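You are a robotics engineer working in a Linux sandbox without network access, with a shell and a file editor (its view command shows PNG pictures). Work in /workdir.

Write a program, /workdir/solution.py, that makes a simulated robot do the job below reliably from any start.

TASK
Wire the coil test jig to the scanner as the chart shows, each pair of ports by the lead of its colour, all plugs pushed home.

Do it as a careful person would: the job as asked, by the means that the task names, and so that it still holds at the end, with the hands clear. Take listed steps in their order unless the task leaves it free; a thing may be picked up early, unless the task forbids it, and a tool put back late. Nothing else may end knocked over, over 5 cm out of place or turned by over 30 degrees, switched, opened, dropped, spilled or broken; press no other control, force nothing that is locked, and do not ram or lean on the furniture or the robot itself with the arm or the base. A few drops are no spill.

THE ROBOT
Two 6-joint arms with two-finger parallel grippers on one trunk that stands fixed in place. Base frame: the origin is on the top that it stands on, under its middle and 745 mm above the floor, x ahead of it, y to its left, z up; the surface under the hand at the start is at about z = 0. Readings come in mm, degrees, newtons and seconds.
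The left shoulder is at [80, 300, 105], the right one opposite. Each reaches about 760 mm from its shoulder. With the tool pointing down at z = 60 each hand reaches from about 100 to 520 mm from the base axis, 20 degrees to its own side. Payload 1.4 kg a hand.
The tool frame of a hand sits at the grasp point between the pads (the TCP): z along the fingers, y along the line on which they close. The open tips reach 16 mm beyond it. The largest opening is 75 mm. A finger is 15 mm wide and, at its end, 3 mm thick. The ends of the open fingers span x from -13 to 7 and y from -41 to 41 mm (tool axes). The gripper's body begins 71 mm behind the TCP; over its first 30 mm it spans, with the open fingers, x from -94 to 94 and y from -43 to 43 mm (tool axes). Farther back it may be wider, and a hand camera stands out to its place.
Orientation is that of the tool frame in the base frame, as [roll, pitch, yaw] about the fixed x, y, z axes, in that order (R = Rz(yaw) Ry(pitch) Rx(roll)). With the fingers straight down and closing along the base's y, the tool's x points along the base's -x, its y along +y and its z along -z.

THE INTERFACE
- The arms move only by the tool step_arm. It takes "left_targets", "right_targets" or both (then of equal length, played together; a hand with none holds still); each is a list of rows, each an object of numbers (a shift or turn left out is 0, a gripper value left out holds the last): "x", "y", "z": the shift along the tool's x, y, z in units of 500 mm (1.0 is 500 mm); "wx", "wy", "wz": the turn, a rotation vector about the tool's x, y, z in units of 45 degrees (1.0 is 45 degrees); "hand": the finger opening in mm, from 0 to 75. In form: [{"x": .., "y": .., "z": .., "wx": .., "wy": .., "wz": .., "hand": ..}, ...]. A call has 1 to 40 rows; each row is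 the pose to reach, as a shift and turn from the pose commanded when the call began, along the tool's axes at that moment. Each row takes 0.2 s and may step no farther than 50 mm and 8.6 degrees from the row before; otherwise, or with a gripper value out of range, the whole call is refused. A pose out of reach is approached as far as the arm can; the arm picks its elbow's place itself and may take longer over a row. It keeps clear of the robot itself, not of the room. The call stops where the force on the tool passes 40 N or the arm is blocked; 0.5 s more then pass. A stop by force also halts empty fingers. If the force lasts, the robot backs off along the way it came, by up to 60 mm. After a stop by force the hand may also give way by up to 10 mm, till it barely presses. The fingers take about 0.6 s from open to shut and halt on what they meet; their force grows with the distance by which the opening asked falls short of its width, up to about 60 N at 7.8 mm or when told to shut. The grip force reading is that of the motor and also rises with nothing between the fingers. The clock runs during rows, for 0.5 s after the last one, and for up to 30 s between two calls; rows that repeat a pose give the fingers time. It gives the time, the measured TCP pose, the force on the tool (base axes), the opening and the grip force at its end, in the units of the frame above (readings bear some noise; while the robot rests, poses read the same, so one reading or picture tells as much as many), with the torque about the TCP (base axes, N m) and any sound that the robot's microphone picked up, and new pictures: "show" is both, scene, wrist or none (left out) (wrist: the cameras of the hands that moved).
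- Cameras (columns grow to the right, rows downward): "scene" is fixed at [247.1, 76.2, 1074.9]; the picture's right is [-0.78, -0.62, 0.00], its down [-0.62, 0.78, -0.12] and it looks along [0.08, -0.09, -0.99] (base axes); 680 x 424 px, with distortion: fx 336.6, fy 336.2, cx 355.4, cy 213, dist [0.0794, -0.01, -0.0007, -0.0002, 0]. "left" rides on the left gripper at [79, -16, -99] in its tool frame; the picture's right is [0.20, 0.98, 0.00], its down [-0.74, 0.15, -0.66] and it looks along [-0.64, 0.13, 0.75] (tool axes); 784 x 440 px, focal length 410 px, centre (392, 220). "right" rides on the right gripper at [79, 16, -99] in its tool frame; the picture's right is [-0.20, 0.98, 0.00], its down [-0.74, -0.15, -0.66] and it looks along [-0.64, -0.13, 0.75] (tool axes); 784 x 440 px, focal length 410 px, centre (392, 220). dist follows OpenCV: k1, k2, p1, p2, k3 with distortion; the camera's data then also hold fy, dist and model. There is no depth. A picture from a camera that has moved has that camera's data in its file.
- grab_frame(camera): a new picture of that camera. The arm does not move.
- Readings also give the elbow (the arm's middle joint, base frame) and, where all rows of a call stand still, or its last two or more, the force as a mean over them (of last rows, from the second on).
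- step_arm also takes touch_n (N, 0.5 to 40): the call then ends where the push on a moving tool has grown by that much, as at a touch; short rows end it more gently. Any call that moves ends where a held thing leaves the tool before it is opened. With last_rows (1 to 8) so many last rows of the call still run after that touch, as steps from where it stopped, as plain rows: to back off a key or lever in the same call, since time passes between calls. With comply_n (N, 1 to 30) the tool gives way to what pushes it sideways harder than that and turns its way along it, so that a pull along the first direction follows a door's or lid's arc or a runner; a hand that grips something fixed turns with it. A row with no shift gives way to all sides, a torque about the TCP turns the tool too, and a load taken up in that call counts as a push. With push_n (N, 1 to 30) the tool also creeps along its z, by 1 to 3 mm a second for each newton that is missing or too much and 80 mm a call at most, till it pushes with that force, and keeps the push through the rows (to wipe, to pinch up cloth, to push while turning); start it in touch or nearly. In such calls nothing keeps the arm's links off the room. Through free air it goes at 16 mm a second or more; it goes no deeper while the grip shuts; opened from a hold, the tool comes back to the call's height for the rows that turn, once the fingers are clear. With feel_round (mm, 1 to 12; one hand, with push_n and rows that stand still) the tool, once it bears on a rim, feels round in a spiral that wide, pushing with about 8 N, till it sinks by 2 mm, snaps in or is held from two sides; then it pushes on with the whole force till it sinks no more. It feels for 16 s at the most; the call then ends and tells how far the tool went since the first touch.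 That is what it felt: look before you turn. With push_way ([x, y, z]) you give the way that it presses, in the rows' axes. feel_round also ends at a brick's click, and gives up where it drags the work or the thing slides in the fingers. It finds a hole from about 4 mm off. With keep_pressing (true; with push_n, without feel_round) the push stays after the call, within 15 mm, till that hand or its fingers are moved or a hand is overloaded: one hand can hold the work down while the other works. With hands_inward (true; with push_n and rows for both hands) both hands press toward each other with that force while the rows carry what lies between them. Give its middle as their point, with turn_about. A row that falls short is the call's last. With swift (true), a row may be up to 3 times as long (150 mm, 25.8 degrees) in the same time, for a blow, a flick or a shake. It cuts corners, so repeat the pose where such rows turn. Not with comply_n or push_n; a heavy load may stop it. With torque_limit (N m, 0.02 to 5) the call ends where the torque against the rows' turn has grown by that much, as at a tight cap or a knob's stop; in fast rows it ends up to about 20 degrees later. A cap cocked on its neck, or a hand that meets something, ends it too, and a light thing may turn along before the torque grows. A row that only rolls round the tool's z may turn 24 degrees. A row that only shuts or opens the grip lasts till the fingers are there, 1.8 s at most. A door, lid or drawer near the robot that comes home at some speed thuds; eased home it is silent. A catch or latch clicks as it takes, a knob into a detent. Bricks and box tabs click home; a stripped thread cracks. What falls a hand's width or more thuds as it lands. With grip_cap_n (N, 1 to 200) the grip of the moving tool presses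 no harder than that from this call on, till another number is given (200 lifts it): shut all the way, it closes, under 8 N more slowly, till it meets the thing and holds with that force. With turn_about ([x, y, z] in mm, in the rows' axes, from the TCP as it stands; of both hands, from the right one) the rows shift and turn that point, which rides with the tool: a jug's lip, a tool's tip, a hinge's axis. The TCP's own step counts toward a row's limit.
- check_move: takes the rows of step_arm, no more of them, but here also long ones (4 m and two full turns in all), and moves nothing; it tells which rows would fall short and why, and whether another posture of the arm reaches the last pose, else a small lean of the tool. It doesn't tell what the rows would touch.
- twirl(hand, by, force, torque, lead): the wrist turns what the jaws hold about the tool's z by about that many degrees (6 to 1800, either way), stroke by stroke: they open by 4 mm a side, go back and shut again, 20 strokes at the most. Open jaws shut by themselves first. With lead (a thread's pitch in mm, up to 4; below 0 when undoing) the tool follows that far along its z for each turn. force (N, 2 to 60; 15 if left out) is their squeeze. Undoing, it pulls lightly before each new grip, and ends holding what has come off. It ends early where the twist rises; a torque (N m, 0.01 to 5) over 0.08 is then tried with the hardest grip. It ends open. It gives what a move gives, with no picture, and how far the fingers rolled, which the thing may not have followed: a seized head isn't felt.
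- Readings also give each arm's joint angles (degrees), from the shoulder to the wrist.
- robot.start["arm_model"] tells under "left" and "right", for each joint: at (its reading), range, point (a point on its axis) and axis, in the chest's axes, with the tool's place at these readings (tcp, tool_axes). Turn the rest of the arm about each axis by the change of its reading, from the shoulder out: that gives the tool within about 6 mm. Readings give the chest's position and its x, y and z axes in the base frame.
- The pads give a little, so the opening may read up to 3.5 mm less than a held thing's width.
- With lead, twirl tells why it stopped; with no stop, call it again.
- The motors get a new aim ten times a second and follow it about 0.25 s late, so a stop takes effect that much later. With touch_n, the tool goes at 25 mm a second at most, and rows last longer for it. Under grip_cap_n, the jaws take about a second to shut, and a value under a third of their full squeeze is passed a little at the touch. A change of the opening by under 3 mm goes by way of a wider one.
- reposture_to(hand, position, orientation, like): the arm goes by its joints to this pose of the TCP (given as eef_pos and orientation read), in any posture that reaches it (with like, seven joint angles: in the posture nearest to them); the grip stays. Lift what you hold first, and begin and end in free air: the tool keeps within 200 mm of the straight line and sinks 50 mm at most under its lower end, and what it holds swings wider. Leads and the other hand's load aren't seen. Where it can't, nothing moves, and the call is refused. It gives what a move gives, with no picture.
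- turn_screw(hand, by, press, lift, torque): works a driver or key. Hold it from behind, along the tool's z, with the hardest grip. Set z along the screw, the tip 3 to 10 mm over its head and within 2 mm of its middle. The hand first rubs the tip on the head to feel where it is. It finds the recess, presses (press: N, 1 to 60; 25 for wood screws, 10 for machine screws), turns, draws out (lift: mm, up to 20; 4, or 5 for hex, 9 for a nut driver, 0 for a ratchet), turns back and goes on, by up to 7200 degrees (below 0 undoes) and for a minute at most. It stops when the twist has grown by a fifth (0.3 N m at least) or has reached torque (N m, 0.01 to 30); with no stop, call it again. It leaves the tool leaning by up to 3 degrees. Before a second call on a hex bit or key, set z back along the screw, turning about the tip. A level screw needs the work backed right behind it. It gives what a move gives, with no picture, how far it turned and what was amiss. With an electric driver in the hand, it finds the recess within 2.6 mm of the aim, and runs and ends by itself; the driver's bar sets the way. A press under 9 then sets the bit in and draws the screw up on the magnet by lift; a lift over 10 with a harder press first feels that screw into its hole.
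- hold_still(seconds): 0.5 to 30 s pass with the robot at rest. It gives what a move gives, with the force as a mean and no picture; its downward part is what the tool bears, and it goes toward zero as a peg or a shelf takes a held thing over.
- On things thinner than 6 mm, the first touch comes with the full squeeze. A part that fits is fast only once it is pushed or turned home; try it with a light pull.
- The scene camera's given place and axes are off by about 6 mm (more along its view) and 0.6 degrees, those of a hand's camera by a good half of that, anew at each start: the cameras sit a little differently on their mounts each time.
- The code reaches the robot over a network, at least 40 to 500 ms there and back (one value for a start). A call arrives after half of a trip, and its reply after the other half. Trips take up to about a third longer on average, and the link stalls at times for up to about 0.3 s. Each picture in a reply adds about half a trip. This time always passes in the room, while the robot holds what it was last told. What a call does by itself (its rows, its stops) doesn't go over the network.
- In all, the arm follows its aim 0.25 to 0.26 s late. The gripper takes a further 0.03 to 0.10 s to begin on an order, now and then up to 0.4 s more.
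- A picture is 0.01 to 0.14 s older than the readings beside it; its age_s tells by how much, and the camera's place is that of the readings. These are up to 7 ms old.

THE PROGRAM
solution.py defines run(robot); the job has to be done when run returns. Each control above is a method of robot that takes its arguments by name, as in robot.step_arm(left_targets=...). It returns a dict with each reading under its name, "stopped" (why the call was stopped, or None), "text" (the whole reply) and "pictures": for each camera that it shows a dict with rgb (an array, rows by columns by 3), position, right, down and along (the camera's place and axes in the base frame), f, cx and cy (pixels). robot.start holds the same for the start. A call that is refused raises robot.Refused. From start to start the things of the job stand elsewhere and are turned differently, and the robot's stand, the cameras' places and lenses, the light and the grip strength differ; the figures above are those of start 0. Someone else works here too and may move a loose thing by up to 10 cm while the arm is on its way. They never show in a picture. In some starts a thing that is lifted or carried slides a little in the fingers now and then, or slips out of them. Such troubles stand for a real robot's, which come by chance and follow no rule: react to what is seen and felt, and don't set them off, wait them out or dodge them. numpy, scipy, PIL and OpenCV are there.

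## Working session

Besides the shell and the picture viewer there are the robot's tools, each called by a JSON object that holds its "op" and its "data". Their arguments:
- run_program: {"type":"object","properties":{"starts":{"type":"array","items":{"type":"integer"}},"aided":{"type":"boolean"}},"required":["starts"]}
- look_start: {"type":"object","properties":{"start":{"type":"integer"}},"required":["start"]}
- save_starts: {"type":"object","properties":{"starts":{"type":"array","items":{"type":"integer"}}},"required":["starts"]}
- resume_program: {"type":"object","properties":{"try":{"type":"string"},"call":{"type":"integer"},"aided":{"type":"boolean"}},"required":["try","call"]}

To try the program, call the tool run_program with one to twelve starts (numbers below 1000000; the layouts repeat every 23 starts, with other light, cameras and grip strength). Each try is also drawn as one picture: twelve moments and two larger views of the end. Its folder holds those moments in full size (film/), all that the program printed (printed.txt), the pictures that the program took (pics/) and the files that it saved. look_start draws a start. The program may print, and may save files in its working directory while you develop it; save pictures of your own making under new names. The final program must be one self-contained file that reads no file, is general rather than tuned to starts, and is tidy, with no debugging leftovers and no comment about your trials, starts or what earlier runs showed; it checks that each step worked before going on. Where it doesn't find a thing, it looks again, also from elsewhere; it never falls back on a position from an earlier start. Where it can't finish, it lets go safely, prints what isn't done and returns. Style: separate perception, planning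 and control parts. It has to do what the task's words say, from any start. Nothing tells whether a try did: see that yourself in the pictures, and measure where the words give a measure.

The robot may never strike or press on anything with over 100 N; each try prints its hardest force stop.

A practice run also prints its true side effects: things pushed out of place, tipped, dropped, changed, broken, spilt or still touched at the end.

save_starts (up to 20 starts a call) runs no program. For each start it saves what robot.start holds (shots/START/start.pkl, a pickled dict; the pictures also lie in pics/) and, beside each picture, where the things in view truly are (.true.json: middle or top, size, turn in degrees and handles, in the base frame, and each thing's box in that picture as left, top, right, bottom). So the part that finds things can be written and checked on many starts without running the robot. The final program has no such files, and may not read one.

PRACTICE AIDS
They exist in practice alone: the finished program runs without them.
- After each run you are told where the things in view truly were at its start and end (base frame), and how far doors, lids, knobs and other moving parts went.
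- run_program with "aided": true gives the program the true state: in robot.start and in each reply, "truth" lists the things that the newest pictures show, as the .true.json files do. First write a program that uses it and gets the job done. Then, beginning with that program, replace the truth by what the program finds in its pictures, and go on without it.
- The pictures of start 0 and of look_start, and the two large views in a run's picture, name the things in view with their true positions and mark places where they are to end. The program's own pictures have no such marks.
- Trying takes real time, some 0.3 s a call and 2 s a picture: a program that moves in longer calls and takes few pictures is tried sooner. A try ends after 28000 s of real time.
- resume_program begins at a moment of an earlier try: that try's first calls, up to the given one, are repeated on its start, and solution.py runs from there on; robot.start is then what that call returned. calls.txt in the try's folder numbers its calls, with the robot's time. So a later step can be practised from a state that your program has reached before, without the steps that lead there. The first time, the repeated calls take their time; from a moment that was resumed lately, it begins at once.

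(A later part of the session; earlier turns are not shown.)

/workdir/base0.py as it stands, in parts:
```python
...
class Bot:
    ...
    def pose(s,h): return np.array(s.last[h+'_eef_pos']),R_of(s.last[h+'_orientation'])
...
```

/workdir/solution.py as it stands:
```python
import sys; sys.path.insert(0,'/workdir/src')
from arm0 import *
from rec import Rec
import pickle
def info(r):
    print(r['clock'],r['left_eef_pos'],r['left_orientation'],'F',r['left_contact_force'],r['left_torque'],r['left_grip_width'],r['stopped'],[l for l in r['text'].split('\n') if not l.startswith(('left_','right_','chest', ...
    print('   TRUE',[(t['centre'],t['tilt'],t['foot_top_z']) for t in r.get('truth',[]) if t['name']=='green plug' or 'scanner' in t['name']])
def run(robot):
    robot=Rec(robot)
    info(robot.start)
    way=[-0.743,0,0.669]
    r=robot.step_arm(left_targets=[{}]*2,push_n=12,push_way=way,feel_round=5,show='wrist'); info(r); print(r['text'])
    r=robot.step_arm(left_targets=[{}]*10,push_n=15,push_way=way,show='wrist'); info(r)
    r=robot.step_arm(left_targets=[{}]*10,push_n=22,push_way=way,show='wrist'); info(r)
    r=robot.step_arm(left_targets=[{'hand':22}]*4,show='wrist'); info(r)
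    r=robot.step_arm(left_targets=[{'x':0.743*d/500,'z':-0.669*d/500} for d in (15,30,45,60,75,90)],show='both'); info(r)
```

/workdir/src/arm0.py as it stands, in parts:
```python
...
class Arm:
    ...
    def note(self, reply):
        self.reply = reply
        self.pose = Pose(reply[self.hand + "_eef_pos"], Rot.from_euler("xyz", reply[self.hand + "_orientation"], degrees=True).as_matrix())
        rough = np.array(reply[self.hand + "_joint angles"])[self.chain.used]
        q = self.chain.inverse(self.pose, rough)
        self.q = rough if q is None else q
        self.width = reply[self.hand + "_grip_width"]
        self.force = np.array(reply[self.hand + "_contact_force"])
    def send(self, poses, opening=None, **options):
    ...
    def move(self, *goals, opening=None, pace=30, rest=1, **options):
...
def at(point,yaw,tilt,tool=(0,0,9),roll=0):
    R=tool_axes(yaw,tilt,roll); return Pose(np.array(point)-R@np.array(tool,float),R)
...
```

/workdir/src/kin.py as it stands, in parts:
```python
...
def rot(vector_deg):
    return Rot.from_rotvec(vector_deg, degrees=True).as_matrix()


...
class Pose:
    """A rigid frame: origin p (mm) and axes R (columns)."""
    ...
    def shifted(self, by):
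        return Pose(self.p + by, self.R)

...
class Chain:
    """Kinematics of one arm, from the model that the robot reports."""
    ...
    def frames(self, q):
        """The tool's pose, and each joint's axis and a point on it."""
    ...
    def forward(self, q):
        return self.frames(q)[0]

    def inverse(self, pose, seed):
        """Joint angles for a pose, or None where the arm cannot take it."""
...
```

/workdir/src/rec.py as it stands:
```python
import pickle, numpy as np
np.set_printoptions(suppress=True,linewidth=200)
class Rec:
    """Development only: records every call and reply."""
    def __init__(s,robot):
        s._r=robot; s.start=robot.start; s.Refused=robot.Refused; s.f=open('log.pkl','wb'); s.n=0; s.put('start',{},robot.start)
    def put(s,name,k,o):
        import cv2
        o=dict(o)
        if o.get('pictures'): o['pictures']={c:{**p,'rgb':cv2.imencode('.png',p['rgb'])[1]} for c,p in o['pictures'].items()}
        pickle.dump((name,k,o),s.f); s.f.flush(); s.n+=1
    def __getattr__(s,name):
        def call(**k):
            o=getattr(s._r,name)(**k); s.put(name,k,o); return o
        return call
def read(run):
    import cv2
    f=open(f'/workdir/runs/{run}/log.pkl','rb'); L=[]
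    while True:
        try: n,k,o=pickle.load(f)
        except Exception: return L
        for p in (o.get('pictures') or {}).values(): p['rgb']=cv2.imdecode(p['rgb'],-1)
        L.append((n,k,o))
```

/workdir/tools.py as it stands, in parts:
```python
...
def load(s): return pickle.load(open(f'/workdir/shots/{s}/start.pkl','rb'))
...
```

View /workdir/v/a.png

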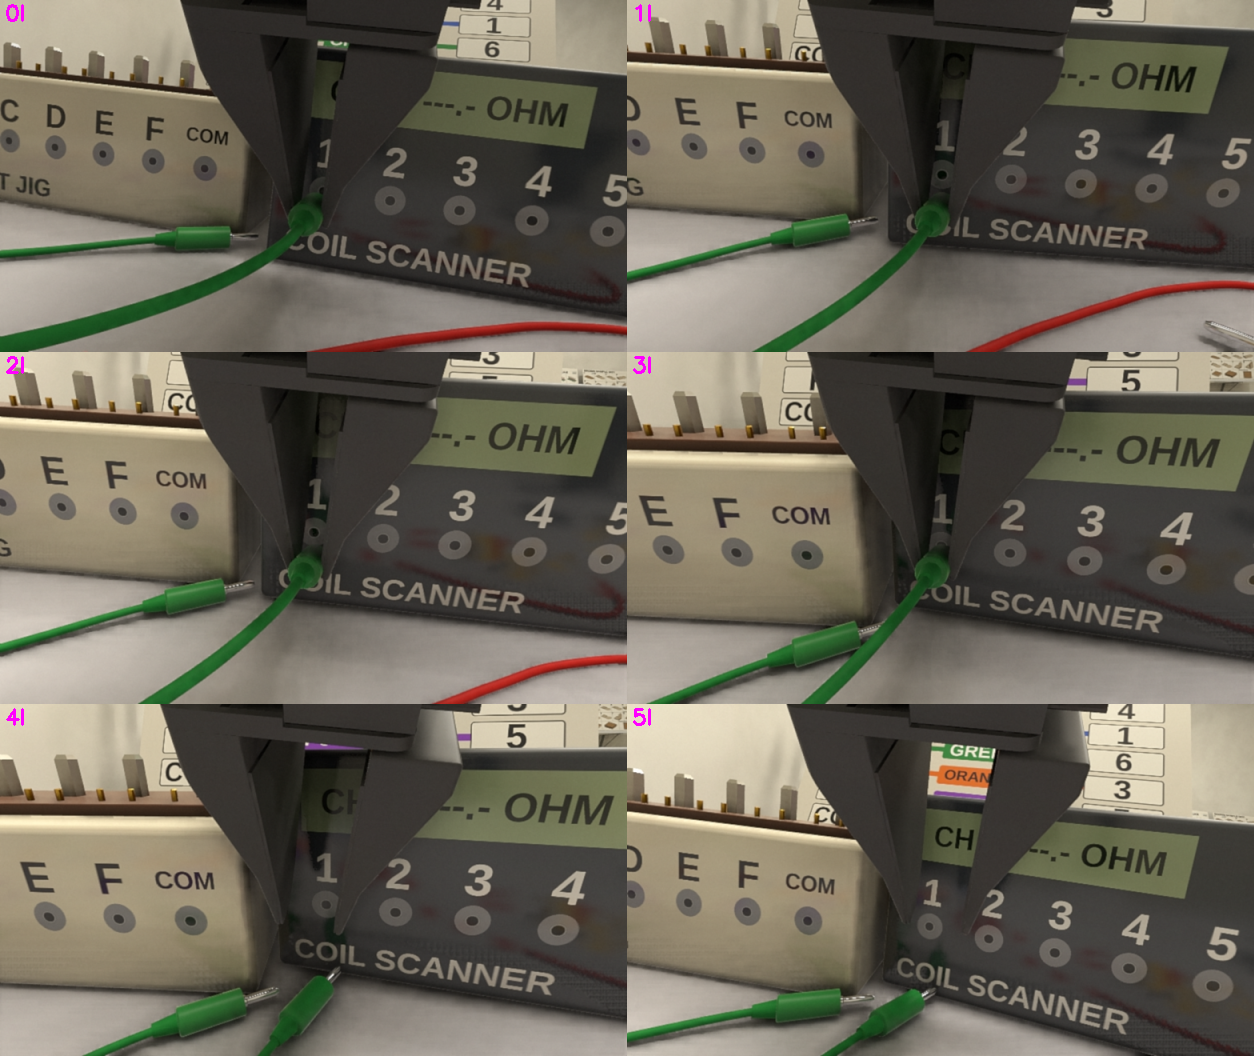

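```bash
cd /workdir; cat > k1.py <<'E'
import sys; sys.path.insert(0,'/workdir/src')
from kin import *
from rec import read
from tools import load
np.set_printoptions(suppress=True,linewidth=200,precision=2)
def trace(run,hand):
    L=read(run); st=L[0][2]
    ch=Chain(st['arm_model'][hand],np.array(st['chest position']))
    P=lambda r: Pose(r[hand+'_eef_pos'],Rot.from_euler('xyz',r[hand+'_orientation'],degrees=True).as_matrix())
    cmd=P(st); out=[]
    for n,k,r in L[1:]:
        if n=='reposture_to' and k['hand']==hand: cmd=Pose(k['position'],Rot.from_euler('xyz',k['orientation'],degrees=True).as_matrix()); continue
        if n!='step_arm' or hand+'_targets' not in k: continue
        row=k[hand+'_targets'][-1]
        cmd=cmd@Pose([500*row.get(a,0) for a in 'xyz'],rot([45*row.get('w'+a,0) for a in 'xyz']))
        if r['stopped']: break
        q=ch.inverse(P(r),np.array(r[hand+'_joint angles'])[ch.used]); qc=ch.inverse(cmd,q)
        t,ax,pt=ch.frames(q)
        F=np.array(r[hand+'_contact_force']);T=np.array(r[hand+'_torque'])
        tau=np.cross(ax,t.p-pt)@F/1000+ax@T
        out.append((q,qc,tau))
    return np.array(out)
if __name__=='__main__':
  for run,hand in (('009_start4','left'),('004_start1','left'),('005_start4','left'),('005_start4','right')):
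    o=trace(run,hand)
    if not len(o): continue
    d=o[:,1]-o[:,0]; tau=o[:,2]
    print(run,hand,len(o))
    for j in range(6):
        A=np.c_[d[:,j],np.ones(len(d))]; c=np.linalg.lstsq(A,-tau[:,j],rcond=None)[0]; print(j,c.round(3),'Nm/rad',round(c[0]*57.3,1),'res',(A@c+tau[:,j]).std().round(3))
    if run[:3]=='009':
        for i in range(1,len(o)): print(i+1,'dq',o[i,0]-o[i-1,0],'lead',d[i],'tau',-tau[i])
E
python3 k1.py; python3 - <<'E'
import pickle
s=pickle.load(open('/workdir/shots/4/start.pkl','rb'))
print(s['arm_model']['left']); print(s['text'])
E
```

```text
009_start4 left 23
0 [0.99 0.21] Nm/rad 56.6 res 0.346
1 [ 0.76 -0.49] Nm/rad 43.3 res 0.741
2 [ 1.12 -0.22] Nm/rad 64.1 res 0.298
3 [ 0.21 -0.59] Nm/rad 12.0 res 0.626
4 [0.1 0.1] Nm/rad 6.0 res 0.173
5 [0.06 0.04] Nm/rad 3.6 res 0.087
2 dq [ 2.15  2.36  4.49 -8.63 -0.13  2.54] lead [ 0.23  0.78  1.22 -1.53 -0.24  0.61] tau [0.23 0.79 0.7  0.12 0.04 0.  ]
3 dq [-0.41  1.15  2.23 -3.59  0.05 -0.02] lead [-0.37  0.91  0.81 -1.06 -0.13 -0.37] tau [-0.18  0.58  0.6   0.13  0.28 -0.04]
4 dq [-0.01  0.18  0.45 -0.87  0.05 -0.07] lead [-0.35  1.06  0.71 -0.86 -0.18 -0.3 ] tau [-0.17  0.64  0.41 -0.05  0.2  -0.06]
5 dq [-0.05  0.04  0.25 -0.41 -0.08  0.04] lead [-0.3   1.35  0.8  -1.12 -0.11 -0.34] tau [ 0.19  1.01  0.65 -0.08  0.11 -0.08]
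6 dq [-0.06  0.13 -0.09  0.1  -0.14 -0.13] lead [-0.24  1.55  1.23 -1.89  0.03 -0.21] tau [ 0.28  1.69  1.13 -0.07  0.25 -0.11]
7 dq [-0.13  0.05  0.16 -0.21 -0.42 -0.01] lead [-0.11  1.84  1.39 -2.35  0.45 -0.2 ] tau [ 0.48  2.42  1.79  0.06  0.33 -0.08]
8 dq [-0.04 -0.08  0.01  0.05 -0.1   0.2 ] lead [-0.08  1.47  0.94 -1.51  0.55 -0.4 ] tau [-0.13  1.87  1.04 -0.17  0.46 -0.08]
9 dq [ 0.11 -1.97 -4.6   8.22 -0.08  0.07] lead [-0.19 -1.14 -1.03  1.42  0.62 -0.47] tau [-0.01 -0.58 -0.72 -0.21 -0.12 -0.  ]
10 dq [ 33.44   0.86  -0.18 -24.05  69.47 109.76] lead [ 0.18  1.01 -1.48  1.27  1.1   1.18] tau [ 0.57 -0.55 -1.58 -0.97 -0.18  0.16]
11 dq [-2.04  0.91 -1.17 -0.16 -1.11 -1.61] lead [-0.24  0.79 -0.94 -1.39 -0.7  -0.74] tau [-0.3  -0.24 -1.17 -0.81  0.08  0.05]
12 dq [ 0.12 -0.13 -0.02  0.56 -0.01 -0.01] lead [-0.12 -0.8  -1.27  0.76  0.01  0.01] tau [-0.07 -0.94 -1.36 -0.64  0.13  0.03]
13 dq [-0.14  0.11 -0.47  0.58 -0.09 -0.3 ] lead [-0.46  1.21 -1.51  1.04 -0.44 -0.48] tau [-0.13 -0.61 -1.47 -0.85  0.05 -0.  ]
14 dq [ 0.1   0.35 -0.29  0.46 -0.04 -0.06] lead [-0.08  0.99 -1.24  0.59  0.06  0.09] tau [ 0.42 -0.76 -1.85 -1.09 -0.15  0.11]
15 dq [-0.59  0.56 -0.47  0.06 -0.52 -0.45] lead [-0.34  1.05 -1.38 -0.26 -0.52 -0.66] tau [ 0.11 -0.8  -1.84 -1.12 -0.04  0.1 ]
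16 dq [-0.4   0.38 -0.6   0.04 -0.25 -0.53] lead [-0.46  1.38 -1.7  -0.29 -0.56 -0.6 ] tau [ 0.18 -0.17 -1.78 -1.25 -0.17  0.1 ]
17 dq [-0.22  0.57 -1.22  1.47 -0.53 -0.5 ] lead [-0.74  1.53 -1.42 -1.73 -0.31 -0.56] tau [-0.46 -0.12 -2.3  -1.68  0.03  0.09]
18 dq [-0.22  0.54 -1.08  1.27 -0.45 -0.56] lead [-1.02  1.72 -1.29 -2.95 -0.15 -0.45] tau [-0.62  0.47 -1.85 -1.59  0.    0.07]
19 dq [-0.3   0.41 -0.8   0.9  -0.73 -0.5 ] lead [-1.21  2.04 -1.47 -3.79  0.31 -0.38] tau [-0.66  0.77 -2.14 -1.96 -0.01  0.15]
20 dq [-0.24  0.64 -1.02  1.15 -0.54 -0.45] lead [-1.45  2.14 -1.46 -4.85  0.58 -0.36] tau [-1.07  1.12 -1.81 -1.86  0.09  0.13]
21 dq [-0.26  0.75 -1.19  1.22 -0.7  -0.42] lead [-1.66  2.14 -1.29 -5.97  1.02 -0.37] tau [-1.64  1.39 -2.04 -2.19  0.28  0.06]
22 dq [-0.25  0.5  -0.72  0.78 -0.65 -0.34] lead [-1.86  2.4  -1.62 -6.62  1.41 -0.44] tau [-2.17  1.37 -2.06 -2.22  0.49  0.03]
23 dq [-0.25  0.79 -1.15  1.19 -0.62 -0.34] lead [-2.07  2.38 -1.53 -7.67  1.77 -0.5 ] tau [-1.9   1.66 -2.16 -2.46  0.37  0.09]
{'at': [0.53, 24.71, 0.0, 77.4, 78.01, 89.22, 0.79], 'range': [[-148.0, 173.0], [-88.0, 118.0], [0.0, 0.0], [2.0, 175.0], [-88.0, 88.0], [2.0, 178.0], [-118.0, 118.0]], 'point': [[60.0, 300.0, -40.9], [80.0, 299.8, 0.0], [80.0, 299.8, 0.0], [190.3, 298.8, 239.9], [442.5, 296.4, 247.1], [481.8, 296.1, 173.1], [442.2, 296.0, 137.8]], 'axis': [[0.0, 0.0, -1.0], [0.0093, 1.0, 0.0], [0.0, 0.0, 0.0], [0.0093, 1.0, 0.0], [0.0093, 1.0, 0.0], [1.0, -0.0093, -0.0021], [0.0022, 0.0136, 0.9999]], 'slides': [False, False, False, False, False, False, False], 'tcp': [397.9, 294.0, 7.0], 'tool_axes': [[-1.0, -0.0045, 0.0023], [-0.0045, 0.9999, -0.0136], [-0.0022, -0.0136, -0.9999]]}
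clock: 0.0
left_eef_pos: [398.0, 294.1, 111.8]
left_orientation: [-179.2, -0.1, -179.7]
left_contact_force: [0.0, -0.5, -0.5]
left_torque: [0.01, -0.05, -0.03]
left_grip_width: 74.9
left_grip_force: 0.0
left_joint angles: [0.5, 24.7, 0.0, 77.4, 78.0, 89.2, 0.8]
left_elbow: [190.1, 299.1, 345.2]
right_eef_pos: [397.9, -294.6, 124.0]
right_orientation: [179.4, -0.7, 179.9]
right_contact_force: [0.0, 0.2, 0.4]
right_torque: [-0.03, 0.04, 0.01]
right_grip_width: 74.9
right_grip_force: 0.0
right_joint angles: [0.5, 25.4, 0.0, 73.7, 81.5, 89.4, 0.7]
right_elbow: [193.1, -299.0, 343.0]
chest position: [0.1, 0.3, 105.0]
chest axes: [[1.0, 0.0, 0.0], [0.0, 1.0, 0.0], [0.0, 0.0, 1.0]]Traceback (most recent call last):
  File "/workdir/k1.py", line 25, in <module>
    o=trace(run,hand)
  File "/workdir/k1.py", line 7, in trace
    L=read(run); st=L[0][2]
                    ~^^^
IndexError: list index out of range
```

```bash
cd /workdir; cat runs/004_start1/solution.py; cat runs/004_start1/printed.txt | cut -c1-220
```

```text
import numpy as np, cv2, time, os, pickle
from scipy.spatial.transform import Rotation as Rot
def R_of(rpy): return Rot.from_euler('xyz',rpy,degrees=True).as_matrix()
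def tool_R(yaw,tilt,roll=0):
    return Rot.from_euler('ZXY',[yaw,roll,180-tilt],degrees=True).as_matrix()
LOG=[]
class Bot:
    def __init__(s,robot):
        s.r=robot; s.last=robot.start; s.t0=time.time()
    def pose(s,h): return np.array(s.last[h+'_eef_pos']),R_of(s.last[h+'_orientation'])
    def note(s,tag,o):
        s.last=o if 'left_eef_pos' in o else s.last
        LOG.append((tag,o))
    def step(s,tag='',**k):
        t=time.time(); o=s.r.step_arm(**k); s.note(tag,o)
        for h in ('left','right'):
            if h+'_targets' in k: print(tag,h,'t',o['clock'],'real %.1f'%(time.time()-t),o[h+'_eef_pos'],o[h+'_orientation'],'F',o[h+'_contact_force'],'w',o[h+'_grip_width'],o[h+'_grip_force'],o['stopped'])
        return o
    def rows(s,h,p,R,hand=None,n=None,mm=40,deg=8):
        p0,R0=s.pose(h); d=R0.T@(np.array(p,float)-p0); w=Rot.from_matrix(R0.T@R).as_rotvec(degrees=True)
        n=n or max(1,int(np.ceil(max(np.linalg.norm(d)/mm,np.linalg.norm(w)/deg))))
        out=[]
        for i in range(1,n+1):
            a=i/n; r=dict(zip(('x','y','z','wx','wy','wz'),map(float,np.r_[d*a/500,w*a/45])))
            if hand is not None: r['hand']=hand
            out.append(r)
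        return out
    def go(s,tag='',hand=None,mm=40,**k):
        t={h:k.pop(h) for h in ('left','right') if h in k}
        n=max(len(s.rows(h,*v,mm=mm)) for h,v in t.items())
        return s.step(tag,**{h+'_targets':s.rows(h,*v,hand=hand,n=n) for h,v in t.items()},**k)
    def dump(s): pickle.dump(LOG,open('log.pkl','wb'))
ACT=[0,1,3,4,5,6]
class Kin:
    def __init__(s,m,chest):
        s.at=np.array(m['at'])[ACT]; s.ax=np.array(m['axis'])[ACT]; s.ax/=np.linalg.norm(s.ax,axis=1)[:,None]
        s.pt=np.array(m['point'])[ACT]+chest; s.p=np.array(m['tcp'])+chest; s.R=Rot.from_matrix(np.array(m['tool_axes']).T).as_matrix()
        s.lim=np.array(m['range'])[ACT]
    def fk(s,q,jac=False):
        R=np.eye(3); t=np.zeros(3); A=[];P=[]
        rs=Rot.from_rotvec(s.ax*np.radians(q-s.at)[:,None]).as_matrix()
        for j in range(6):
            A.append(R@s.ax[j]); P.append(R@s.pt[j]+t)
            t=t+R@(s.pt[j]-rs[j]@s.pt[j]); R=R@rs[j]
        p=R@s.p+t
        if not jac: return p,R@s.R
        A=np.array(A); return p,R@s.R,np.vstack([np.radians(np.cross(A,p-np.array(P))).T,A.T])
    def ik(s,p,R,q):
        q=np.array(q,float)
        for i in range(40):
            p0,R0,J=s.fk(q,True); e=np.r_[p-p0,Rot.from_matrix(R@R0.T).as_rotvec(degrees=True)]
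            if abs(e).max()<1e-3: break
            d=np.linalg.solve(J.T@J+1e-4*np.eye(6),J.T@e); q+=d/max(1,abs(d).max()/20)
        return q
class Bot2(Bot):
    def __init__(s,robot):
        super().__init__(robot); s.k={h:Kin(robot.start['arm_model'][h],np.array([0,0,105.])) for h in ('left','right')}
        s.cmd={h:s.pose(h) for h in s.k}
    def q(s,h): return s.k[h].ik(*s.pose(h),np.array(s.last[h+'_joint angles'])[ACT])
    def qc(s,h): return s.k[h].ik(*s.cmd[h],s.q(h))
    def rep(s,h,p,R):
        o=s.r.reposture_to(hand=h,position=list(map(float,p)),orientation=Rot.from_matrix(R).as_euler('xyz',degrees=True).tolist()); s.note('rep',o); s.cmd[h]=(np.array(p,float),R); return o
    def play(s,tag,poses,hand=None,**k):
        for h,ps in poses.items():
            p0,R0=s.cmd[h]; rows=[]
            for p,R in ps:
                r=dict(zip(('x','y','z','wx','wy','wz'),map(float,np.r_[R0.T@(p-p0)/500,Rot.from_matrix(R0.T@R).as_rotvec(degrees=True)/45])))
                if hand is not None: r['hand']=hand
                rows.append(r)
            k[h+'_targets']=rows
        o=s.r.step_arm(**k); s.note(tag,o)
        for h,ps in poses.items():
            s.cmd[h]=ps[-1]
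            print(tag,h,o['clock'],'dq',np.round(s.qc(h)-s.q(h),2),'dp',np.round(s.cmd[h][0]-s.pose(h)[0],1),'F',o[h+'_contact_force'],o[h+'_torque'],o[h+'_grip_width'],o['stopped'])
        return o
    def line(s,h,p,R,mm=40,deg=8,n=None):
        p0,R0=s.cmd[h]; p=np.array(p,float); w=Rot.from_matrix(R0.T@R).as_rotvec()
        n=n or max(1,int(np.ceil(max(np.linalg.norm(p-p0)/mm,np.degrees(np.linalg.norm(w))/deg))))
        return [(p0+(p-p0)*i/n,R0@Rot.from_rotvec(w*i/n).as_matrix()) for i in range(1,n+1)]
np.set_printoptions(suppress=True,linewidth=200)
def run(robot):
    b=Bot2(robot); H=('left','right')
    b.note('start',robot.start)
    b.play('still',{h:[b.cmd[h]]*4 for h in H},hand=20)
    for h,y in zip(H,(150,-150)):
        o=b.rep(h,[360,y,100],tool_R(0,30)); print(o['text'])
    b.play('still',{h:[b.cmd[h]]*4 for h in H})
    q0={h:b.qc(h) for h in H}
    sg=np.array([1,1,-1,1,1,1.])
    for a in [2,2.5,3,2.5,2,1.5,1,0.5,0,-0.5,-1,-2,-1.7,-1.4,-1.1,-0.8,-0.5,-0.2,0.1,0.4,2,0]:
        b.play('sweep %.1f'%a,{h:[b.k[h].fk(q0[h]+a*sg)] for h in H})
    for amp,n,hold in [(2,8,1),(2,14,1),(2,8,2),(1.5,6,2),(3,12,1)]:
      for s in (1,-1):
        b.play('away',{h:[b.k[h].fk(q0[h]+s*2*sg)] for h in H})
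        b.play('dither %s'%((amp,n,hold),),{h:[b.k[h].fk(q0[h]+s*sg*amp*(1-i/n)*(-1)**(i+1)*np.array([.7,.7,.7,1,1,1])) for i in range(n+1) for _ in range(hold)] for h in H})
    b.play('still',{h:[b.cmd[h]]*10 for h in H})
    b.dump()
still left 1.9 dq [-0.13 -0.01  0.03 -0.02  0.   -0.03] dp [ 0.   0.8 -0.1] F [0.9, -0.3, -0.3] [0.02, -0.02, 0.04] 20.5 None
still right 1.9 dq [-0.09 -0.03  0.07 -0.04  0.    0.01] dp [-0.1 -0.5 -0.1] F [0.0, 0.7, -0.2] [0.05, 0.01, 0.02] 20.1 None
clock: 3.4
left_eef_pos: [349.6, 153.6, 96.2]
left_orientation: [178.7, 25.7, 177.0]
left_contact_force: [2.8, -0.3, 1.3]
left_torque: [0.0, 0.04, -0.02]
left_grip_width: 20.5
left_grip_force: 0.0
left_joint angles: [30.0, -0.3, 0.0, 112.2, 45.5, 102.5, 24.8]
left_elbow: [75.9, 291.1, 368.9]
right_eef_pos: [397.5, -293.2, 131.9]
right_orientation: [179.4, 0.7, 179.9]
right_contact_force: [-0.3, 0.5, 0.5]
right_torque: [-0.03, -0.02, -0.02]
right_grip_width: 20.1
right_grip_force: 0.1
right_joint angles: [0.7, 24.1, 0.0, 73.6, 81.6, 89.4, 0.9]
right_elbow: [188.0, -298.1, 346.0]
chest position: [0.1, -0.1, 105.1]
chest axes: [[1.0, 0.0, 0.0], [0.0, 1.0, 0.0], [0.0, 0.0, 1.0]]
clock: 4.9
left_eef_pos: [360.5, 149.3, 98.4]
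left_orientation: [179.7, 28.9, 179.5]
left_contact_force: [3.6, -2.2, 0.6]
left_torque: [0.0, 0.1, -0.06]
left_grip_width: 20.5
left_grip_force: 0.1
left_joint angles: [30.3, -0.4, 0.0, 112.6, 42.3, 104.2, 26.7]
left_elbow: [75.9, 291.1, 368.9]
right_eef_pos: [348.0, -154.7, 95.7]
right_orientation: [-178.6, 25.5, -176.7]
right_contact_force: [2.6, 0.2, 1.7]
right_torque: [-0.02, 0.07, -0.01]
right_grip_width: 20.1
right_grip_force: 0.1
right_joint angles: [30.0, -0.5, 0.0, 112.4, 45.6, 102.4, 24.5]
right_elbow: [75.0, -290.8, 368.9]
chest position: [0.1, -0.1, 105.1]
chest axes: [[1.0, 0.0, 0.0], [0.0, 1.0, 0.0], [0.0, 0.0, 1.0]]
still left 6.5 dq [ 0.15 -1.07  0.98 -0.92  0.51  0.32] dp [-0.4  0.7  1.7] F [3.4, -1.0, 0.9] [0.05, 0.05, -0.05] 20.5 None
still right 6.5 dq [ 0.18 -0.99  0.91 -0.91  0.52  0.7 ] dp [-0.2 -0.1  1.7] F [2.5, 2.0, 0.3] [-0.04, 0.06, 0.05] 20.1 None
sweep 2.0 left 7.5 dq [ 0.4   0.8  -0.99  0.79  0.96  0.86] dp [ 1.4 -1.   0.5] F [-2.9, 2.9, -1.3] [-0.06, -0.03, -0.03] 20.5 None
sweep 2.0 right 7.5 dq [ 0.43  0.97 -1.08  1.04  1.09  1.23] dp [ 1.   0.8 -0.1] F [-1.8, -2.4, -1.5] [0.0, -0.04, 0.07] 20.1 None
sweep 2.5 left 8.4 dq [ 0.58  1.22 -1.53  1.08  0.89  0.64] dp [ 1.9 -2.7  0.8] F [-2.0, 2.6, -2.2] [-0.03, 0.02, -0.07] 20.5 None
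sweep 2.5 right 8.4 dq [ 0.47  0.89 -1.39  1.06  0.71  0.84] dp [1.5 2.5 1.8] F [-2.4, -2.5, -1.6] [0.07, -0.04, 0.04] 20.1 None
sweep 3.0 left 9.4 dq [ 0.53  1.07 -1.41  0.91  0.83  0.56] dp [ 2.  -2.6  1.1] F [-2.3, 3.0, -1.9] [-0.06, -0.02, -0.04] 20.5 None
sweep 3.0 right 9.4 dq [ 0.64  1.09 -1.5   1.1   1.    0.77] dp [1.7 2.7 1.4] F [-1.7, -3.0, -1.2] [0.06, 0.0, 0.02] 20.1 None
sweep 2.5 left 10.5 dq [ 0.16  0.49 -0.82  0.24  0.26 -0.05] dp [ 2.3 -1.7  1.6] F [-3.3, 1.4, -2.2] [-0.02, 0.0, -0.03] 20.5 None
sweep 2.5 right 10.5 dq [ 0.15  0.64 -1.03  0.64  0.41  0.21] dp [2.  1.1 1.6] F [-2.2, -3.3, -1.2] [0.03, -0.03, 0.04] 20.1 None
sweep 2.0 left 11.7 dq [-0.2   0.07 -0.35 -0.2  -0.27 -0.49] dp [ 2.3 -0.6  1.7] F [-0.6, 0.1, -0.7] [0.02, 0.03, 0.04] 20.5 None
sweep 2.0 right 11.7 dq [-0.1   0.08 -0.5   0.18 -0.07 -0.25] dp [1.6 0.3 2.1] F [-1.1, -1.0, -1.1] [0.01, -0.02, 0.0] 20.1 None
sweep 1.5 left 12.7 dq [-0.36 -0.4   0.12 -0.65 -0.51 -0.5 ] dp [ 2.1 -0.2  2. ] F [-1.1, -1.0, -1.0] [0.02, 0.0, 0.04] 20.5 None
sweep 1.5 right 12.7 dq [-0.27 -0.33 -0.01 -0.31 -0.42 -0.61] dp [ 1.3 -0.   2. ] F [0.0, 0.5, -1.4] [0.0, 0.03, -0.02] 20.1 None
sweep 1.0 left 13.7 dq [-0.14 -0.78  0.54 -0.91 -0.36 -0.19] dp [ 1.  -0.7  2.2] F [1.8, -3.2, 0.4] [0.05, 0.02, 0.04] 20.5 None
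sweep 1.0 right 13.7 dq [-0.44 -0.9   0.58 -0.74 -0.79 -0.8 ] dp [ 0.5 -0.7  2.3] F [1.7, 1.9, 1.8] [-0.05, 0.0, -0.06] 20.1 None
sweep 0.5 left 14.7 dq [-0.57 -1.31  1.09 -1.36 -0.74 -0.61] dp [1.  1.2 2.5] F [2.2, -2.2, 1.3] [0.04, 0.05, 0.05] 20.5 None
sweep 0.5 right 14.7 dq [-0.55 -1.27  1.05 -0.99 -0.92 -0.68] dp [-0.4 -1.5  2. ] F [2.7, 2.4, 0.6] [-0.01, 0.02, -0.05] 20.1 None
sweep 0.0 left 15.7 dq [-0.48 -1.02  0.93 -0.87 -0.7  -0.49] dp [-0.3  1.5  1.2] F [2.5, -2.6, 0.9] [0.04, 0.01, 0.04] 20.5 None
sweep 0.0 right 15.7 dq [-0.29 -1.06  1.   -0.99 -0.65 -0.51] dp [-0.6 -0.5  1.2] F [2.1, 3.4, 1.5] [-0.03, 0.04, -0.08] 20.1 None
sweep -0.5 left 16.8 dq [-0.2  -0.92  0.84 -0.98 -0.45 -0.29] dp [0.  0.  1.4] F [1.4, -1.7, 1.2] [0.02, 0.03, 0.03] 20.5 None
sweep -0.5 right 16.8 dq [-0.54 -1.39  1.35 -1.31 -0.78 -0.75] dp [-0.4 -1.8  1.4] F [2.8, 3.0, 0.9] [-0.03, 0.02, -0.02] 20.1 None
sweep -1.0 left 17.8 dq [-0.42 -1.18  1.05 -1.16 -0.65 -0.39] dp [0.1 0.9 1.8] F [2.3, -1.5, 1.5] [0.05, 0.05, 0.02] 20.5 None
sweep -1.0 right 17.8 dq [-0.28 -1.28  1.09 -1.02 -0.5  -0.6 ] dp [-0.7 -1.1  2. ] F [2.4, 1.9, 1.3] [-0.06, 0.03, -0.07] 20.1 None
sweep -2.0 left 18.8 dq [-0.47 -1.14  1.17 -1.29 -0.77 -0.58] dp [0.1 1.  1.1] F [2.1, -2.5, 1.3] [0.05, 0.01, -0.01] 20.5 None
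sweep -2.0 right 18.8 dq [-0.59 -1.08  1.02 -1.23 -0.83 -0.87] dp [ 0.7 -1.5  1.5] F [2.1, 2.3, 1.3] [-0.02, 0.02, -0.03] 20.1 None
sweep -1.7 left 19.8 dq [-0.11 -0.68  0.65 -0.59 -0.21 -0.06] dp [-0.6  0.4  0.7] F [2.5, -2.3, 0.9] [0.06, 0.03, 0.03] 20.5 None
sweep -1.7 right 19.8 dq [-0.23 -0.76  0.55 -0.63 -0.45 -0.48] dp [ 0.  -0.4  1.7] F [2.4, 1.8, 1.0] [-0.04, 0.04, -0.05] 20.1 None
sweep -1.4 left 20.9 dq [-0.05 -0.43  0.38 -0.32 -0.02  0.19] dp [-0.3  0.3  0.6] F [0.8, -0.4, 0.3] [0.01, 0.04, -0.03] 20.5 None
sweep -1.4 right 20.9 dq [-0.03 -0.5   0.26 -0.3  -0.15 -0.18] dp [-0.1  0.1  1.6] F [0.4, 1.2, 0.2] [-0.02, 0.01, -0.01] 20.1 None
sweep -1.1 left 21.9 dq [ 0.14 -0.13  0.08 -0.05  0.22  0.39] dp [-0.2 -0.3  0.4] F [1.3, -0.4, 0.0] [0.03, 0.03, -0.04] 20.5 None
sweep -1.1 right 21.9 dq [ 0.16 -0.22 -0.07  0.07  0.19  0.21] dp [-0.1  0.5  1.6] F [0.8, 0.5, -0.4] [0.02, -0.01, 0.0] 20.1 None
sweep -0.8 left 22.9 dq [ 0.41  0.1  -0.17  0.27  0.51  0.49] dp [-0.7 -1.   0.2] F [-0.3, 1.6, -0.2] [-0.02, 0.0, -0.02] 20.5 None
sweep -0.8 right 22.9 dq [ 0.42  0.07 -0.36  0.36  0.47  0.47] dp [-0.3  1.4  1.3] F [0.6, -1.2, -0.8] [0.01, 0.02, 0.04] 20.1 None
sweep -0.5 left 24.0 dq [ 0.63  0.34 -0.41  0.51  0.68  0.54] dp [-0.9 -1.9 -0. ] F [-0.9, 1.4, -0.7] [-0.04, 0.0, -0.02] 20.5 None
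sweep -0.5 right 24.0 dq [ 0.41  0.34 -0.64  0.61  0.63  0.49] dp [0.2 1.2 1.2] F [-1.2, -1.5, -1.4] [0.03, -0.04, 0.06] 20.1 None
sweep -0.2 left 25.0 dq [ 0.74  0.6  -0.7   0.78  0.85  0.74] dp [-0.7 -2.3 -0. ] F [-1.2, 1.9, -1.1] [-0.01, -0.06, -0.04] 20.5 None
sweep -0.2 right 25.0 dq [ 0.62  0.66 -0.99  0.98  0.79  0.63] dp [-0.  2.  1.] F [-1.4, -3.4, -2.4] [0.07, -0.09, 0.05] 20.1 None
sweep 0.1 left 26.0 dq [ 0.74  0.92 -1.04  0.93  1.01  0.65] dp [ 0.3 -2.3  0. ] F [-2.3, 2.7, -1.7] [-0.03, -0.04, -0.02] 20.5 None
sweep 0.1 right 26.0 dq [ 0.3   0.73 -1.06  0.85  0.68  0.55] dp [1.4 1.  1.1] F [-2.5, -3.4, -2.0] [0.03, -0.04, 0.04] 20.1 None
sweep 0.4 left 27.0 dq [ 0.39  0.5  -0.89  0.72  0.71  0.46] dp [ 1.  -1.2  1.6] F [-2.4, 3.2, -2.3] [-0.03, 0.01, -0.04] 20.5 None
sweep 0.4 right 27.0 dq [ 0.4   0.85 -1.34  0.97  0.58  0.59] dp [1.7 2.2 1.8] F [-2.2, -2.4, -1.6] [0.06, -0.02, 0.07] 20.1 None
sweep 2.0 left 28.1 dq [ 0.5   1.05 -1.48  1.18  0.78  0.89] dp [ 1.5 -2.4  1.4] F [-2.4, 2.6, -1.3] [-0.05, -0.03, -0.05] 20.5 None
sweep 2.0 right 28.1 dq [ 0.37  0.98 -1.43  1.32  0.81  0.73] dp [1.2 1.1 1.3] F [-2.4, -2.6, -1.0] [0.04, 0.01, 0.06] 20.1 None
sweep 0.0 left 29.2 dq [-0.33 -0.92  0.72 -0.8  -0.76 -0.63] dp [-0.2  0.3  1.7] F [3.5, -2.1, 1.2] [0.03, 0.05, 0.04] 20.5 None
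sweep 0.0 right 29.2 dq [-0.78 -1.02  0.89 -0.98 -1.17 -1.05] dp [ 0.4 -1.9  1.4] F [2.2, 2.6, 1.7] [-0.01, 0.01, -0.04] 20.1 None
away left 30.3 dq [ 0.51  0.86 -1.27  0.97  0.87  0.86] dp [ 1.5 -2.1  1.5] F [-2.8, 1.7, -1.5] [-0.03, 0.02, -0.05] 20.5 None
away right 30.3 dq [ 0.36  0.85 -1.08  0.87  0.8   0.83] dp [1.4 1.2 0.6] F [-3.2, -3.3, -1.9] [0.01, -0.04, 0.06] 20.1 None
dither (2, 8, 1) left 33.0 dq [ 0.01 -0.75  0.45 -0.4  -0.21  0.01] dp [-0.7 -0.4  2. ] F [0.4, -0.5, 1.0] [0.06, -0.01, 0.02] 20.5 None
dither (2, 8, 1) right 33.0 dq [-0.21 -0.82  0.66 -0.59 -0.31 -0.37] dp [-0.4 -0.9  1.4] F [2.6, 3.1, 1.0] [-0.03, 0.02, -0.01] 20.1 None
away left 34.0 dq [-0.55 -1.23  1.46 -1.46 -1.17 -0.98] dp [-0.8  1.  -0. ] F [2.5, -2.0, 1.3] [0.02, 0.04, 0.01] 20.5 None
away right 34.0 dq [-0.59 -1.18  1.26 -1.55 -1.19 -0.91] dp [ 0.4 -0.5  1. ] F [2.1, 2.2, 1.7] [-0.03, 0.02, -0.02] 20.1 None
dither (2, 8, 1) left 36.7 dq [ 0.29  0.44 -0.65  0.32  0.22  0.28] dp [ 1.  -2.   0.9] F [-1.5, 0.3, -1.3] [0.02, -0.02, 0.0] 20.5 None
dither (2, 8, 1) right 36.7 dq [ 0.14  0.59 -0.84  0.48  0.2   0.35] dp [1.6 1.5 1. ] F [-1.7, -1.1, -1.0] [0.04, -0.02, -0.02] 20.1 None
away left 37.8 dq [ 0.56  1.02 -1.66  1.21  0.9   0.91] dp [ 2.1 -2.8  2.5] F [-2.5, 3.1, -2.1] [0.0, -0.01, -0.06] 20.5 None
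away right 37.8 dq [ 0.5   1.12 -1.4   1.03  1.    0.72] dp [2.  1.8 0.8] F [-1.9, -3.8, -2.0] [0.07, -0.02, 0.05] 20.1 None
dither (2, 14, 1) left 41.6 dq [-0.03 -0.71  0.41 -0.35 -0.14 -0.01] dp [-0.5 -0.   2. ] F [1.1, -0.7, 1.3] [0.04, 0.02, 0.02] 20.5 None
dither (2, 14, 1) right 41.6 dq [-0.11 -0.62  0.36 -0.4  -0.13 -0.18] dp [ 0.1 -0.4  1.8] F [2.4, 1.9, 0.4] [-0.01, 0.03, -0.01] 20.1 None
away left 42.6 dq [-0.42 -1.02  0.99 -1.24 -1.02 -0.97] dp [0.2 0.1 1.3] F [1.7, -1.2, 2.5] [0.01, 0.06, 0.05] 20.5 None
away right 42.6 dq [-0.43 -1.01  0.8  -1.31 -1.07 -0.95] dp [1.2 0.6 2.4] F [1.7, 2.5, 1.0] [-0.02, 0.03, -0.03] 20.1 None
dither (2, 14, 1) left 46.4 dq [ 0.18  0.51 -0.93  0.52  0.21  0.27] dp [ 1.7 -1.7  1.8] F [-2.0, 0.6, -1.5] [-0.03, -0.01, -0.02] 20.5 None
dither (2, 14, 1) right 46.4 dq [ 0.14  0.52 -0.81  0.35  0.11  0.22] dp [1.8 1.8 1.3] F [-2.0, -1.2, -1.7] [0.02, 0.0, -0.01] 20.1 None
away left 47.5 dq [ 0.37  0.92 -1.23  0.92  0.95  0.83] dp [ 2.  -1.2  1.1] F [-2.3, 3.4, -1.6] [-0.08, -0.04, -0.03] 20.5 None
away right 47.5 dq [ 0.38  1.12 -1.87  1.68  0.9   0.93] dp [1.8 1.4 2.6] F [-3.1, -2.4, -1.3] [0.05, -0.01, 0.06] 20.1 None
dither (2, 8, 2) left 51.9 dq [-0.11  0.05 -0.05  0.07 -0.09 -0.07] dp [ 0.1  0.4 -0.1] F [1.5, -0.6, 0.5] [0.03, 0.01, 0.01] 20.5 None
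dither (2, 8, 2) right 51.9 dq [-0.16 -0.07 -0.13  0.04 -0.07 -0.09] dp [ 0.7 -0.5  1. ] F [-1.5, -0.2, -0.6] [0.04, -0.03, 0.0] 20.1 None
away left 52.9 dq [-0.66 -1.39  1.17 -1.36 -1.17 -0.99] dp [0.3 1.1 2.4] F [2.3, -3.0, 1.5] [0.01, 0.03, 0.03] 20.5 None
away right 52.9 dq [-0.8  -1.21  0.99 -1.48 -1.2  -1.15] dp [ 1.8 -1.3  2.6] F [1.8, 2.3, 1.4] [0.0, 0.04, -0.03] 20.1 None
dither (2, 8, 2) left 57.4 dq [ 0.02 -0.17 -0.23  0.17  0.01  0.14] dp [ 0.3 -0.4  2. ] F [0.4, -1.1, 0.1] [0.01, -0.02, 0.0] 20.5 None
dither (2, 8, 2) right 57.4 dq [ 0.18 -0.13 -0.2   0.12  0.04  0.01] dp [-0.   1.1  1.7] F [-0.2, 0.5, -0.4] [-0.01, -0.01, 0.0] 20.1 None
away left 58.5 dq [ 0.45  1.14 -1.58  1.2   1.02  0.77] dp [ 2.3 -1.6  1.5] F [-2.0, 2.3, -1.0] [-0.06, -0.04, -0.05] 20.5 None
away right 58.5 dq [ 0.36  1.01 -1.39  1.13  0.81  0.78] dp [1.7 1.4 1.1] F [-2.5, -2.7, -2.0] [0.04, -0.03, 0.06] 20.1 None
dither (1.5, 6, 2) left 62.1 dq [-0.06 -0.14 -0.32  0.19 -0.07 -0.04] dp [ 0.7 -0.2  2.3] F [-1.0, 1.3, -1.6] [-0.02, -0.01, 0.02] 20.5 None
dither (1.5, 6, 2) right 62.1 dq [-0.02 -0.22  0.09 -0.02 -0.05 -0.06] dp [-0.3 -0.2  0.7] F [0.2, 0.7, -0.4] [0.01, 0.02, 0.0] 20.1 None
away left 63.2 dq [-0.52 -0.83  0.62 -0.83 -0.79 -0.91] dp [0.8 1.1 1.9] F [2.5, -2.4, 1.1] [0.04, 0.04, 0.02] 20.5 None
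away right 63.2 dq [-0.49 -1.09  1.25 -1.54 -1.01 -0.88] dp [ 0.4 -0.4  0.6] F [2.3, 2.1, 1.5] [-0.06, 0.07, -0.03] 20.1 None
dither (1.5, 6, 2) left 66.9 dq [ 0.07 -0.02 -0.69  0.1  -0.06  0.17] dp [ 2.2 -2.1  3.8] F [-0.5, -0.7, -0.8] [0.06, 0.04, 0.03] 20.5 None
dither (1.5, 6, 2) right 66.9 dq [-0.04  0.24 -1.01  0.45 -0.15 -0.03] dp [2.4 1.6 3.7] F [-1.8, -0.2, -1.3] [-0.01, -0.04, 0.0] 20.1 None
away left 67.9 dq [ 0.44  0.81 -1.31  1.31  1.1   0.95] dp [ 1.  -0.6  1.7] F [-3.0, 2.6, -1.3] [-0.01, -0.02, -0.06] 20.5 None
away right 67.9 dq [ 0.33  0.98 -1.39  1.35  0.92  0.97] dp [1.2 0.6 1.1] F [-1.5, -1.9, -2.7] [0.0, -0.06, 0.08] 20.1 None
dither (3, 12, 1) left 71.3 dq [-0.09 -0.54  0.24 -0.07 -0.04  0.09] dp [-0.5  0.7  1.7] F [1.5, -0.9, 0.3] [-0.02, 0.01, 0.01] 20.5 None
dither (3, 12, 1) right 71.3 dq [-0.18 -0.28 -0.08 -0.   -0.03 -0.08] dp [ 0.8 -0.7  2. ] F [0.9, 1.2, 1.3] [-0.06, 0.02, -0.02] 20.1 None
away left 72.3 dq [-0.65 -1.31  1.14 -1.2  -1.21 -0.85] dp [-0.2  1.1  1.9] F [1.6, -2.6, 1.9] [0.02, 0.01, 0.02] 20.5 None
away right 72.3 dq [-0.76 -0.79  0.66 -1.2  -1.13 -1.19] dp [ 2.1 -1.1  1.8] F [2.9, 2.6, 1.3] [-0.01, 0.06, -0.1] 20.1 None
dither (3, 12, 1) left 75.7 dq [-0.12  0.43 -0.93  0.4  -0.19 -0.04] dp [ 2.4 -1.2  2.3] F [-2.7, 1.4, -1.7] [0.01, 0.01, -0.01] 20.5 None
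dither (3, 12, 1) right 75.7 dq [-0.12  0.37 -0.7   0.3  -0.05  0.06] dp [2.  0.6 1.5] F [-2.1, -1.6, -1.8] [-0.01, -0.04, 0.02] 20.1 None
still left 78.5 dq [-0.12  0.39 -0.83  0.34 -0.19 -0.04] dp [ 2.2 -1.1  2. ] F [-1.8, 1.2, -0.8] [-0.04, -0.02, -0.02] 20.5 None
still right 78.5 dq [-0.14  0.4  -0.71  0.34 -0.15 -0.03] dp [1.8 0.6 1.3] F [-1.8, -1.8, -1.3] [-0.02, -0.03, 0.02] 20.1 None
```

```bash
cd /workdir; cat > solution.py <<'E'
import sys; sys.path.insert(0,'/workdir/src')
from arm0 import *
from rec import Rec
K=np.radians([80,80,80,10,10,10])
def tau(a,r):
    t,ax,pt=a.chain.frames(a.q)
    F=np.array(r.get(a.hand+'_mean force',r[a.hand+'_contact_force']));T=np.array(r[a.hand+'_torque'])
    return -(np.cross(ax,t.p-pt)@F/1000+ax@T)
def run(robot):
    np.set_printoptions(precision=2)
    robot=Rec(robot)
    a=Arm(robot,'left')
    a.move(at((380,150,100),0,42),opening=20)
    q0=a.q.copy()
    def rep(tag,r):
        qc=a.chain.inverse(a.command,a.q)
        print(tag,r['clock'],'q',a.q-q0,'lead',qc-a.q,'tau/K',(tau(a,r)/K)[:3],'p',a.pose.p, 'cmd-p',a.command.p-a.pose.p)
    sg=np.array([1,1,-1,1,1,1.])
    for d in np.r_[2:4.01:0.15]:
        r=a.send([a.chain.forward(q0+sg*d)]); rep('step %.2f'%d,r)
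        r=robot.hold_still(seconds=3); a.note(r); rep('     hold',r)
    for k in range(6):
        r=a.send([a.command]*3); rep('zero',r)
    for k in range(6):
        r=a.send([a.command.shifted([0.05,0,0])]*3); rep('tiny',r)
    for d in np.r_[2:0:-0.15]:
        r=a.send([a.chain.forward(q0+sg*d)]*6); rep('step6 %.2f'%d,r)
E
```

```text
(no output)
```

{"op": "run_program", "data": {"starts": [4], "aided": true}}

```text
start 4: the program ran to its end; ended at 124 s after 55 calls; force stops 0; side effects: none; picture: runs/011_start4/film.png
truly, at the start (base frame, mm): coil scanner middle [497.0, -60.0, 58.0], turned -90.0 degrees; red lead middle [376.0, -35.0, 5.0]; red plug middle [310.0, 89.0, 6.0], turned 38.0 degrees; red plug middle [335.0, 102.0, 6.0], turned 29.0 degrees; yellow lead middle [290.0, -196.0, 2.0]; yellow plug middle [357.0, -68.0, 6.0], turned 137.0 degrees; yellow plug middle [380.0, -84.0, 6.0], turned 144.0 degrees; blue lead middle [233.0, 267.0, 4.0]; blue plug middle [164.0, 137.0, 6.0], turned -31.0 degrees; blue plug middle [143.0, 159.0, 6.0], turned -33.0 degrees; green lead middle [404.0, 279.0, 2.0]; green plug middle [412.0, 136.0, 6.0], turned -174.0 degrees; green plug middle [384.0, 137.0, 6.0], turned -6.0 degrees; orange lead middle [247.0, 318.0, 3.0]; orange plug middle [271.0, 175.0, 6.0], turned 178.0 degrees; orange plug middle [242.0, 177.0, 6.0], turned 4.0 degrees
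truly, at the end (base frame, mm): coil scanner middle [497.0, -60.0, 58.0], turned -90.0 degrees; red lead middle [376.0, -35.0, 5.0]; red plug middle [310.0, 89.0, 6.0], turned 38.0 degrees; red plug middle [335.0, 102.0, 6.0], turned 29.0 degrees; yellow lead middle [290.0, -196.0, 2.0]; yellow plug middle [357.0, -68.0, 6.0], turned 137.0 degrees; yellow plug middle [380.0, -84.0, 6.0], turned 144.0 degrees; blue lead middle [233.0, 267.0, 4.0]; blue plug middle [164.0, 137.0, 6.0], turned -31.0 degrees; blue plug middle [143.0, 159.0, 6.0], turned -33.0 degrees; green lead middle [404.0, 279.0, 2.0]; green plug middle [412.0, 136.0, 6.0], turned -174.0 degrees; green plug middle [384.0, 137.0, 6.0], turned -6.0 degrees; orange lead middle [247.0, 318.0, 3.0]; orange plug middle [271.0, 175.0, 6.0], turned 178.0 degrees; orange plug middle [242.0, 177.0, 6.0], turned 4.0 degrees
93 -1.07  1.07  0.91  0.88] tau/K [ 0.24 -0.21 -0.68] p [366.8 133.4 102.9] cmd-p [ 1.08 -0.34 -0.06]
step6 2.00 95.9 q [ 2.6   2.97 -2.73  2.73  2.98  2.83] lead [-0.6  -0.97  0.73 -0.73 -0.98 -0.83] tau/K [-0.29  0.2   0.79] p [369.4 139.3 102.5] cmd-p [-0.03  1.7   1.72]
step6 1.85 98.1 q [ 2.17  2.66 -2.45  2.67  2.41  2.62] lead [-0.32 -0.81  0.6  -0.82 -0.56 -0.77] tau/K [-0.34  0.24  0.89] p [369.  140.9 102.3] cmd-p [0.5  0.71 2.03]
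step6 1.70 100.3 q [ 2.15  2.62 -2.39  2.64  2.39  2.6 ] lead [-0.45 -0.92  0.69 -0.94 -0.69 -0.9 ] tau/K [-0.38  0.21  0.81] p [368.9 141.1 102.2] cmd-p [0.73 1.12 2.24]
step6 1.55 102.4 q [ 2.1   2.53 -2.38  2.7   2.36  2.55] lead [-0.55 -0.98  0.83 -1.15 -0.81 -1.  ] tau/K [-0.29  0.25  0.86] p [368.8 141.5 102.5] cmd-p [0.96 1.33 2.05]
step6 1.40 104.6 q [ 1.74  2.32 -2.05  2.19  1.93  1.74] lead [-0.34 -0.92  0.65 -0.79 -0.53 -0.34] tau/K [-0.34  0.23  0.94] p [369.6 142.7 102.3] cmd-p [0.28 0.74 2.36]
step6 1.25 106.8 q [ 1.75  2.41 -2.15  2.36  1.98  1.81] lead [-0.5  -1.16  0.9  -1.11 -0.73 -0.56] tau/K [-0.33  0.2   0.94] p [369.5 142.8 102.2] cmd-p [0.51 1.25 2.57]
step6 1.10 109.0 q [ 1.57  2.21 -2.07  2.27  1.83  1.59] lead [-0.47 -1.11  0.97 -1.17 -0.73 -0.49] tau/K [-0.33  0.27  0.94] p [369.8 143.6 102.9] cmd-p [0.33 1.05 1.98]
step6 0.95 111.1 q [ 1.42  2.11 -2.04  2.29  1.75  1.46] lead [-0.47 -1.16  1.09 -1.34 -0.8  -0.51] tau/K [-0.37  0.24  0.88] p [369.9 144.4 103.2] cmd-p [0.35 0.86 1.79]
step6 0.80 113.2 q [ 1.06  1.57 -1.38  1.7   1.33  1.32] lead [-0.26 -0.77  0.58 -0.9  -0.53 -0.52] tau/K [-0.2   0.25  0.75] p [369.7 145.8 103. ] cmd-p [0.68 0.07 2.1 ]
step6 0.65 115.5 q [ 1.03  1.56 -1.37  1.59  1.35  1.26] lead [-0.38 -0.91  0.72 -0.94 -0.7  -0.61] tau/K [-0.23  0.21  0.79] p [370.1 145.9 103.2] cmd-p [0.39 0.57 2.01]
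step6 0.50 117.6 q [ 0.9   1.48 -1.24  1.46  1.22  1.05] lead [-0.4  -0.98  0.74 -0.96 -0.72 -0.55] tau/K [-0.35  0.27  0.83] p [370.2 146.5 103. ] cmd-p [0.41 0.58 2.32]
step6 0.35 119.7 q [ 0.81  1.56 -1.36  1.62  1.22  1.03] lead [-0.46 -1.21  1.01 -1.27 -0.87 -0.68] tau/K [-0.33  0.1   0.64] p [370.4 147.  103. ] cmd-p [0.33 0.69 2.44]
step6 0.20 121.8 q [ 0.68  1.46 -1.22  1.53  1.14  0.91] lead [-0.48 -1.26  1.02 -1.33 -0.94 -0.71] tau/K [-0.32  0.15  0.68] p [370.4 147.8 102.8] cmd-p [0.45 0.49 2.75]
step6 0.05 124.0 q [ 0.56  1.06 -0.81  0.88  1.05  0.75] lead [-0.51 -1.01  0.76 -0.83 -1.   -0.7 ] tau/K [-0.33  0.24  0.88] p [371.1 148.  103.7] cmd-p [-0.14  0.9   1.96]
```

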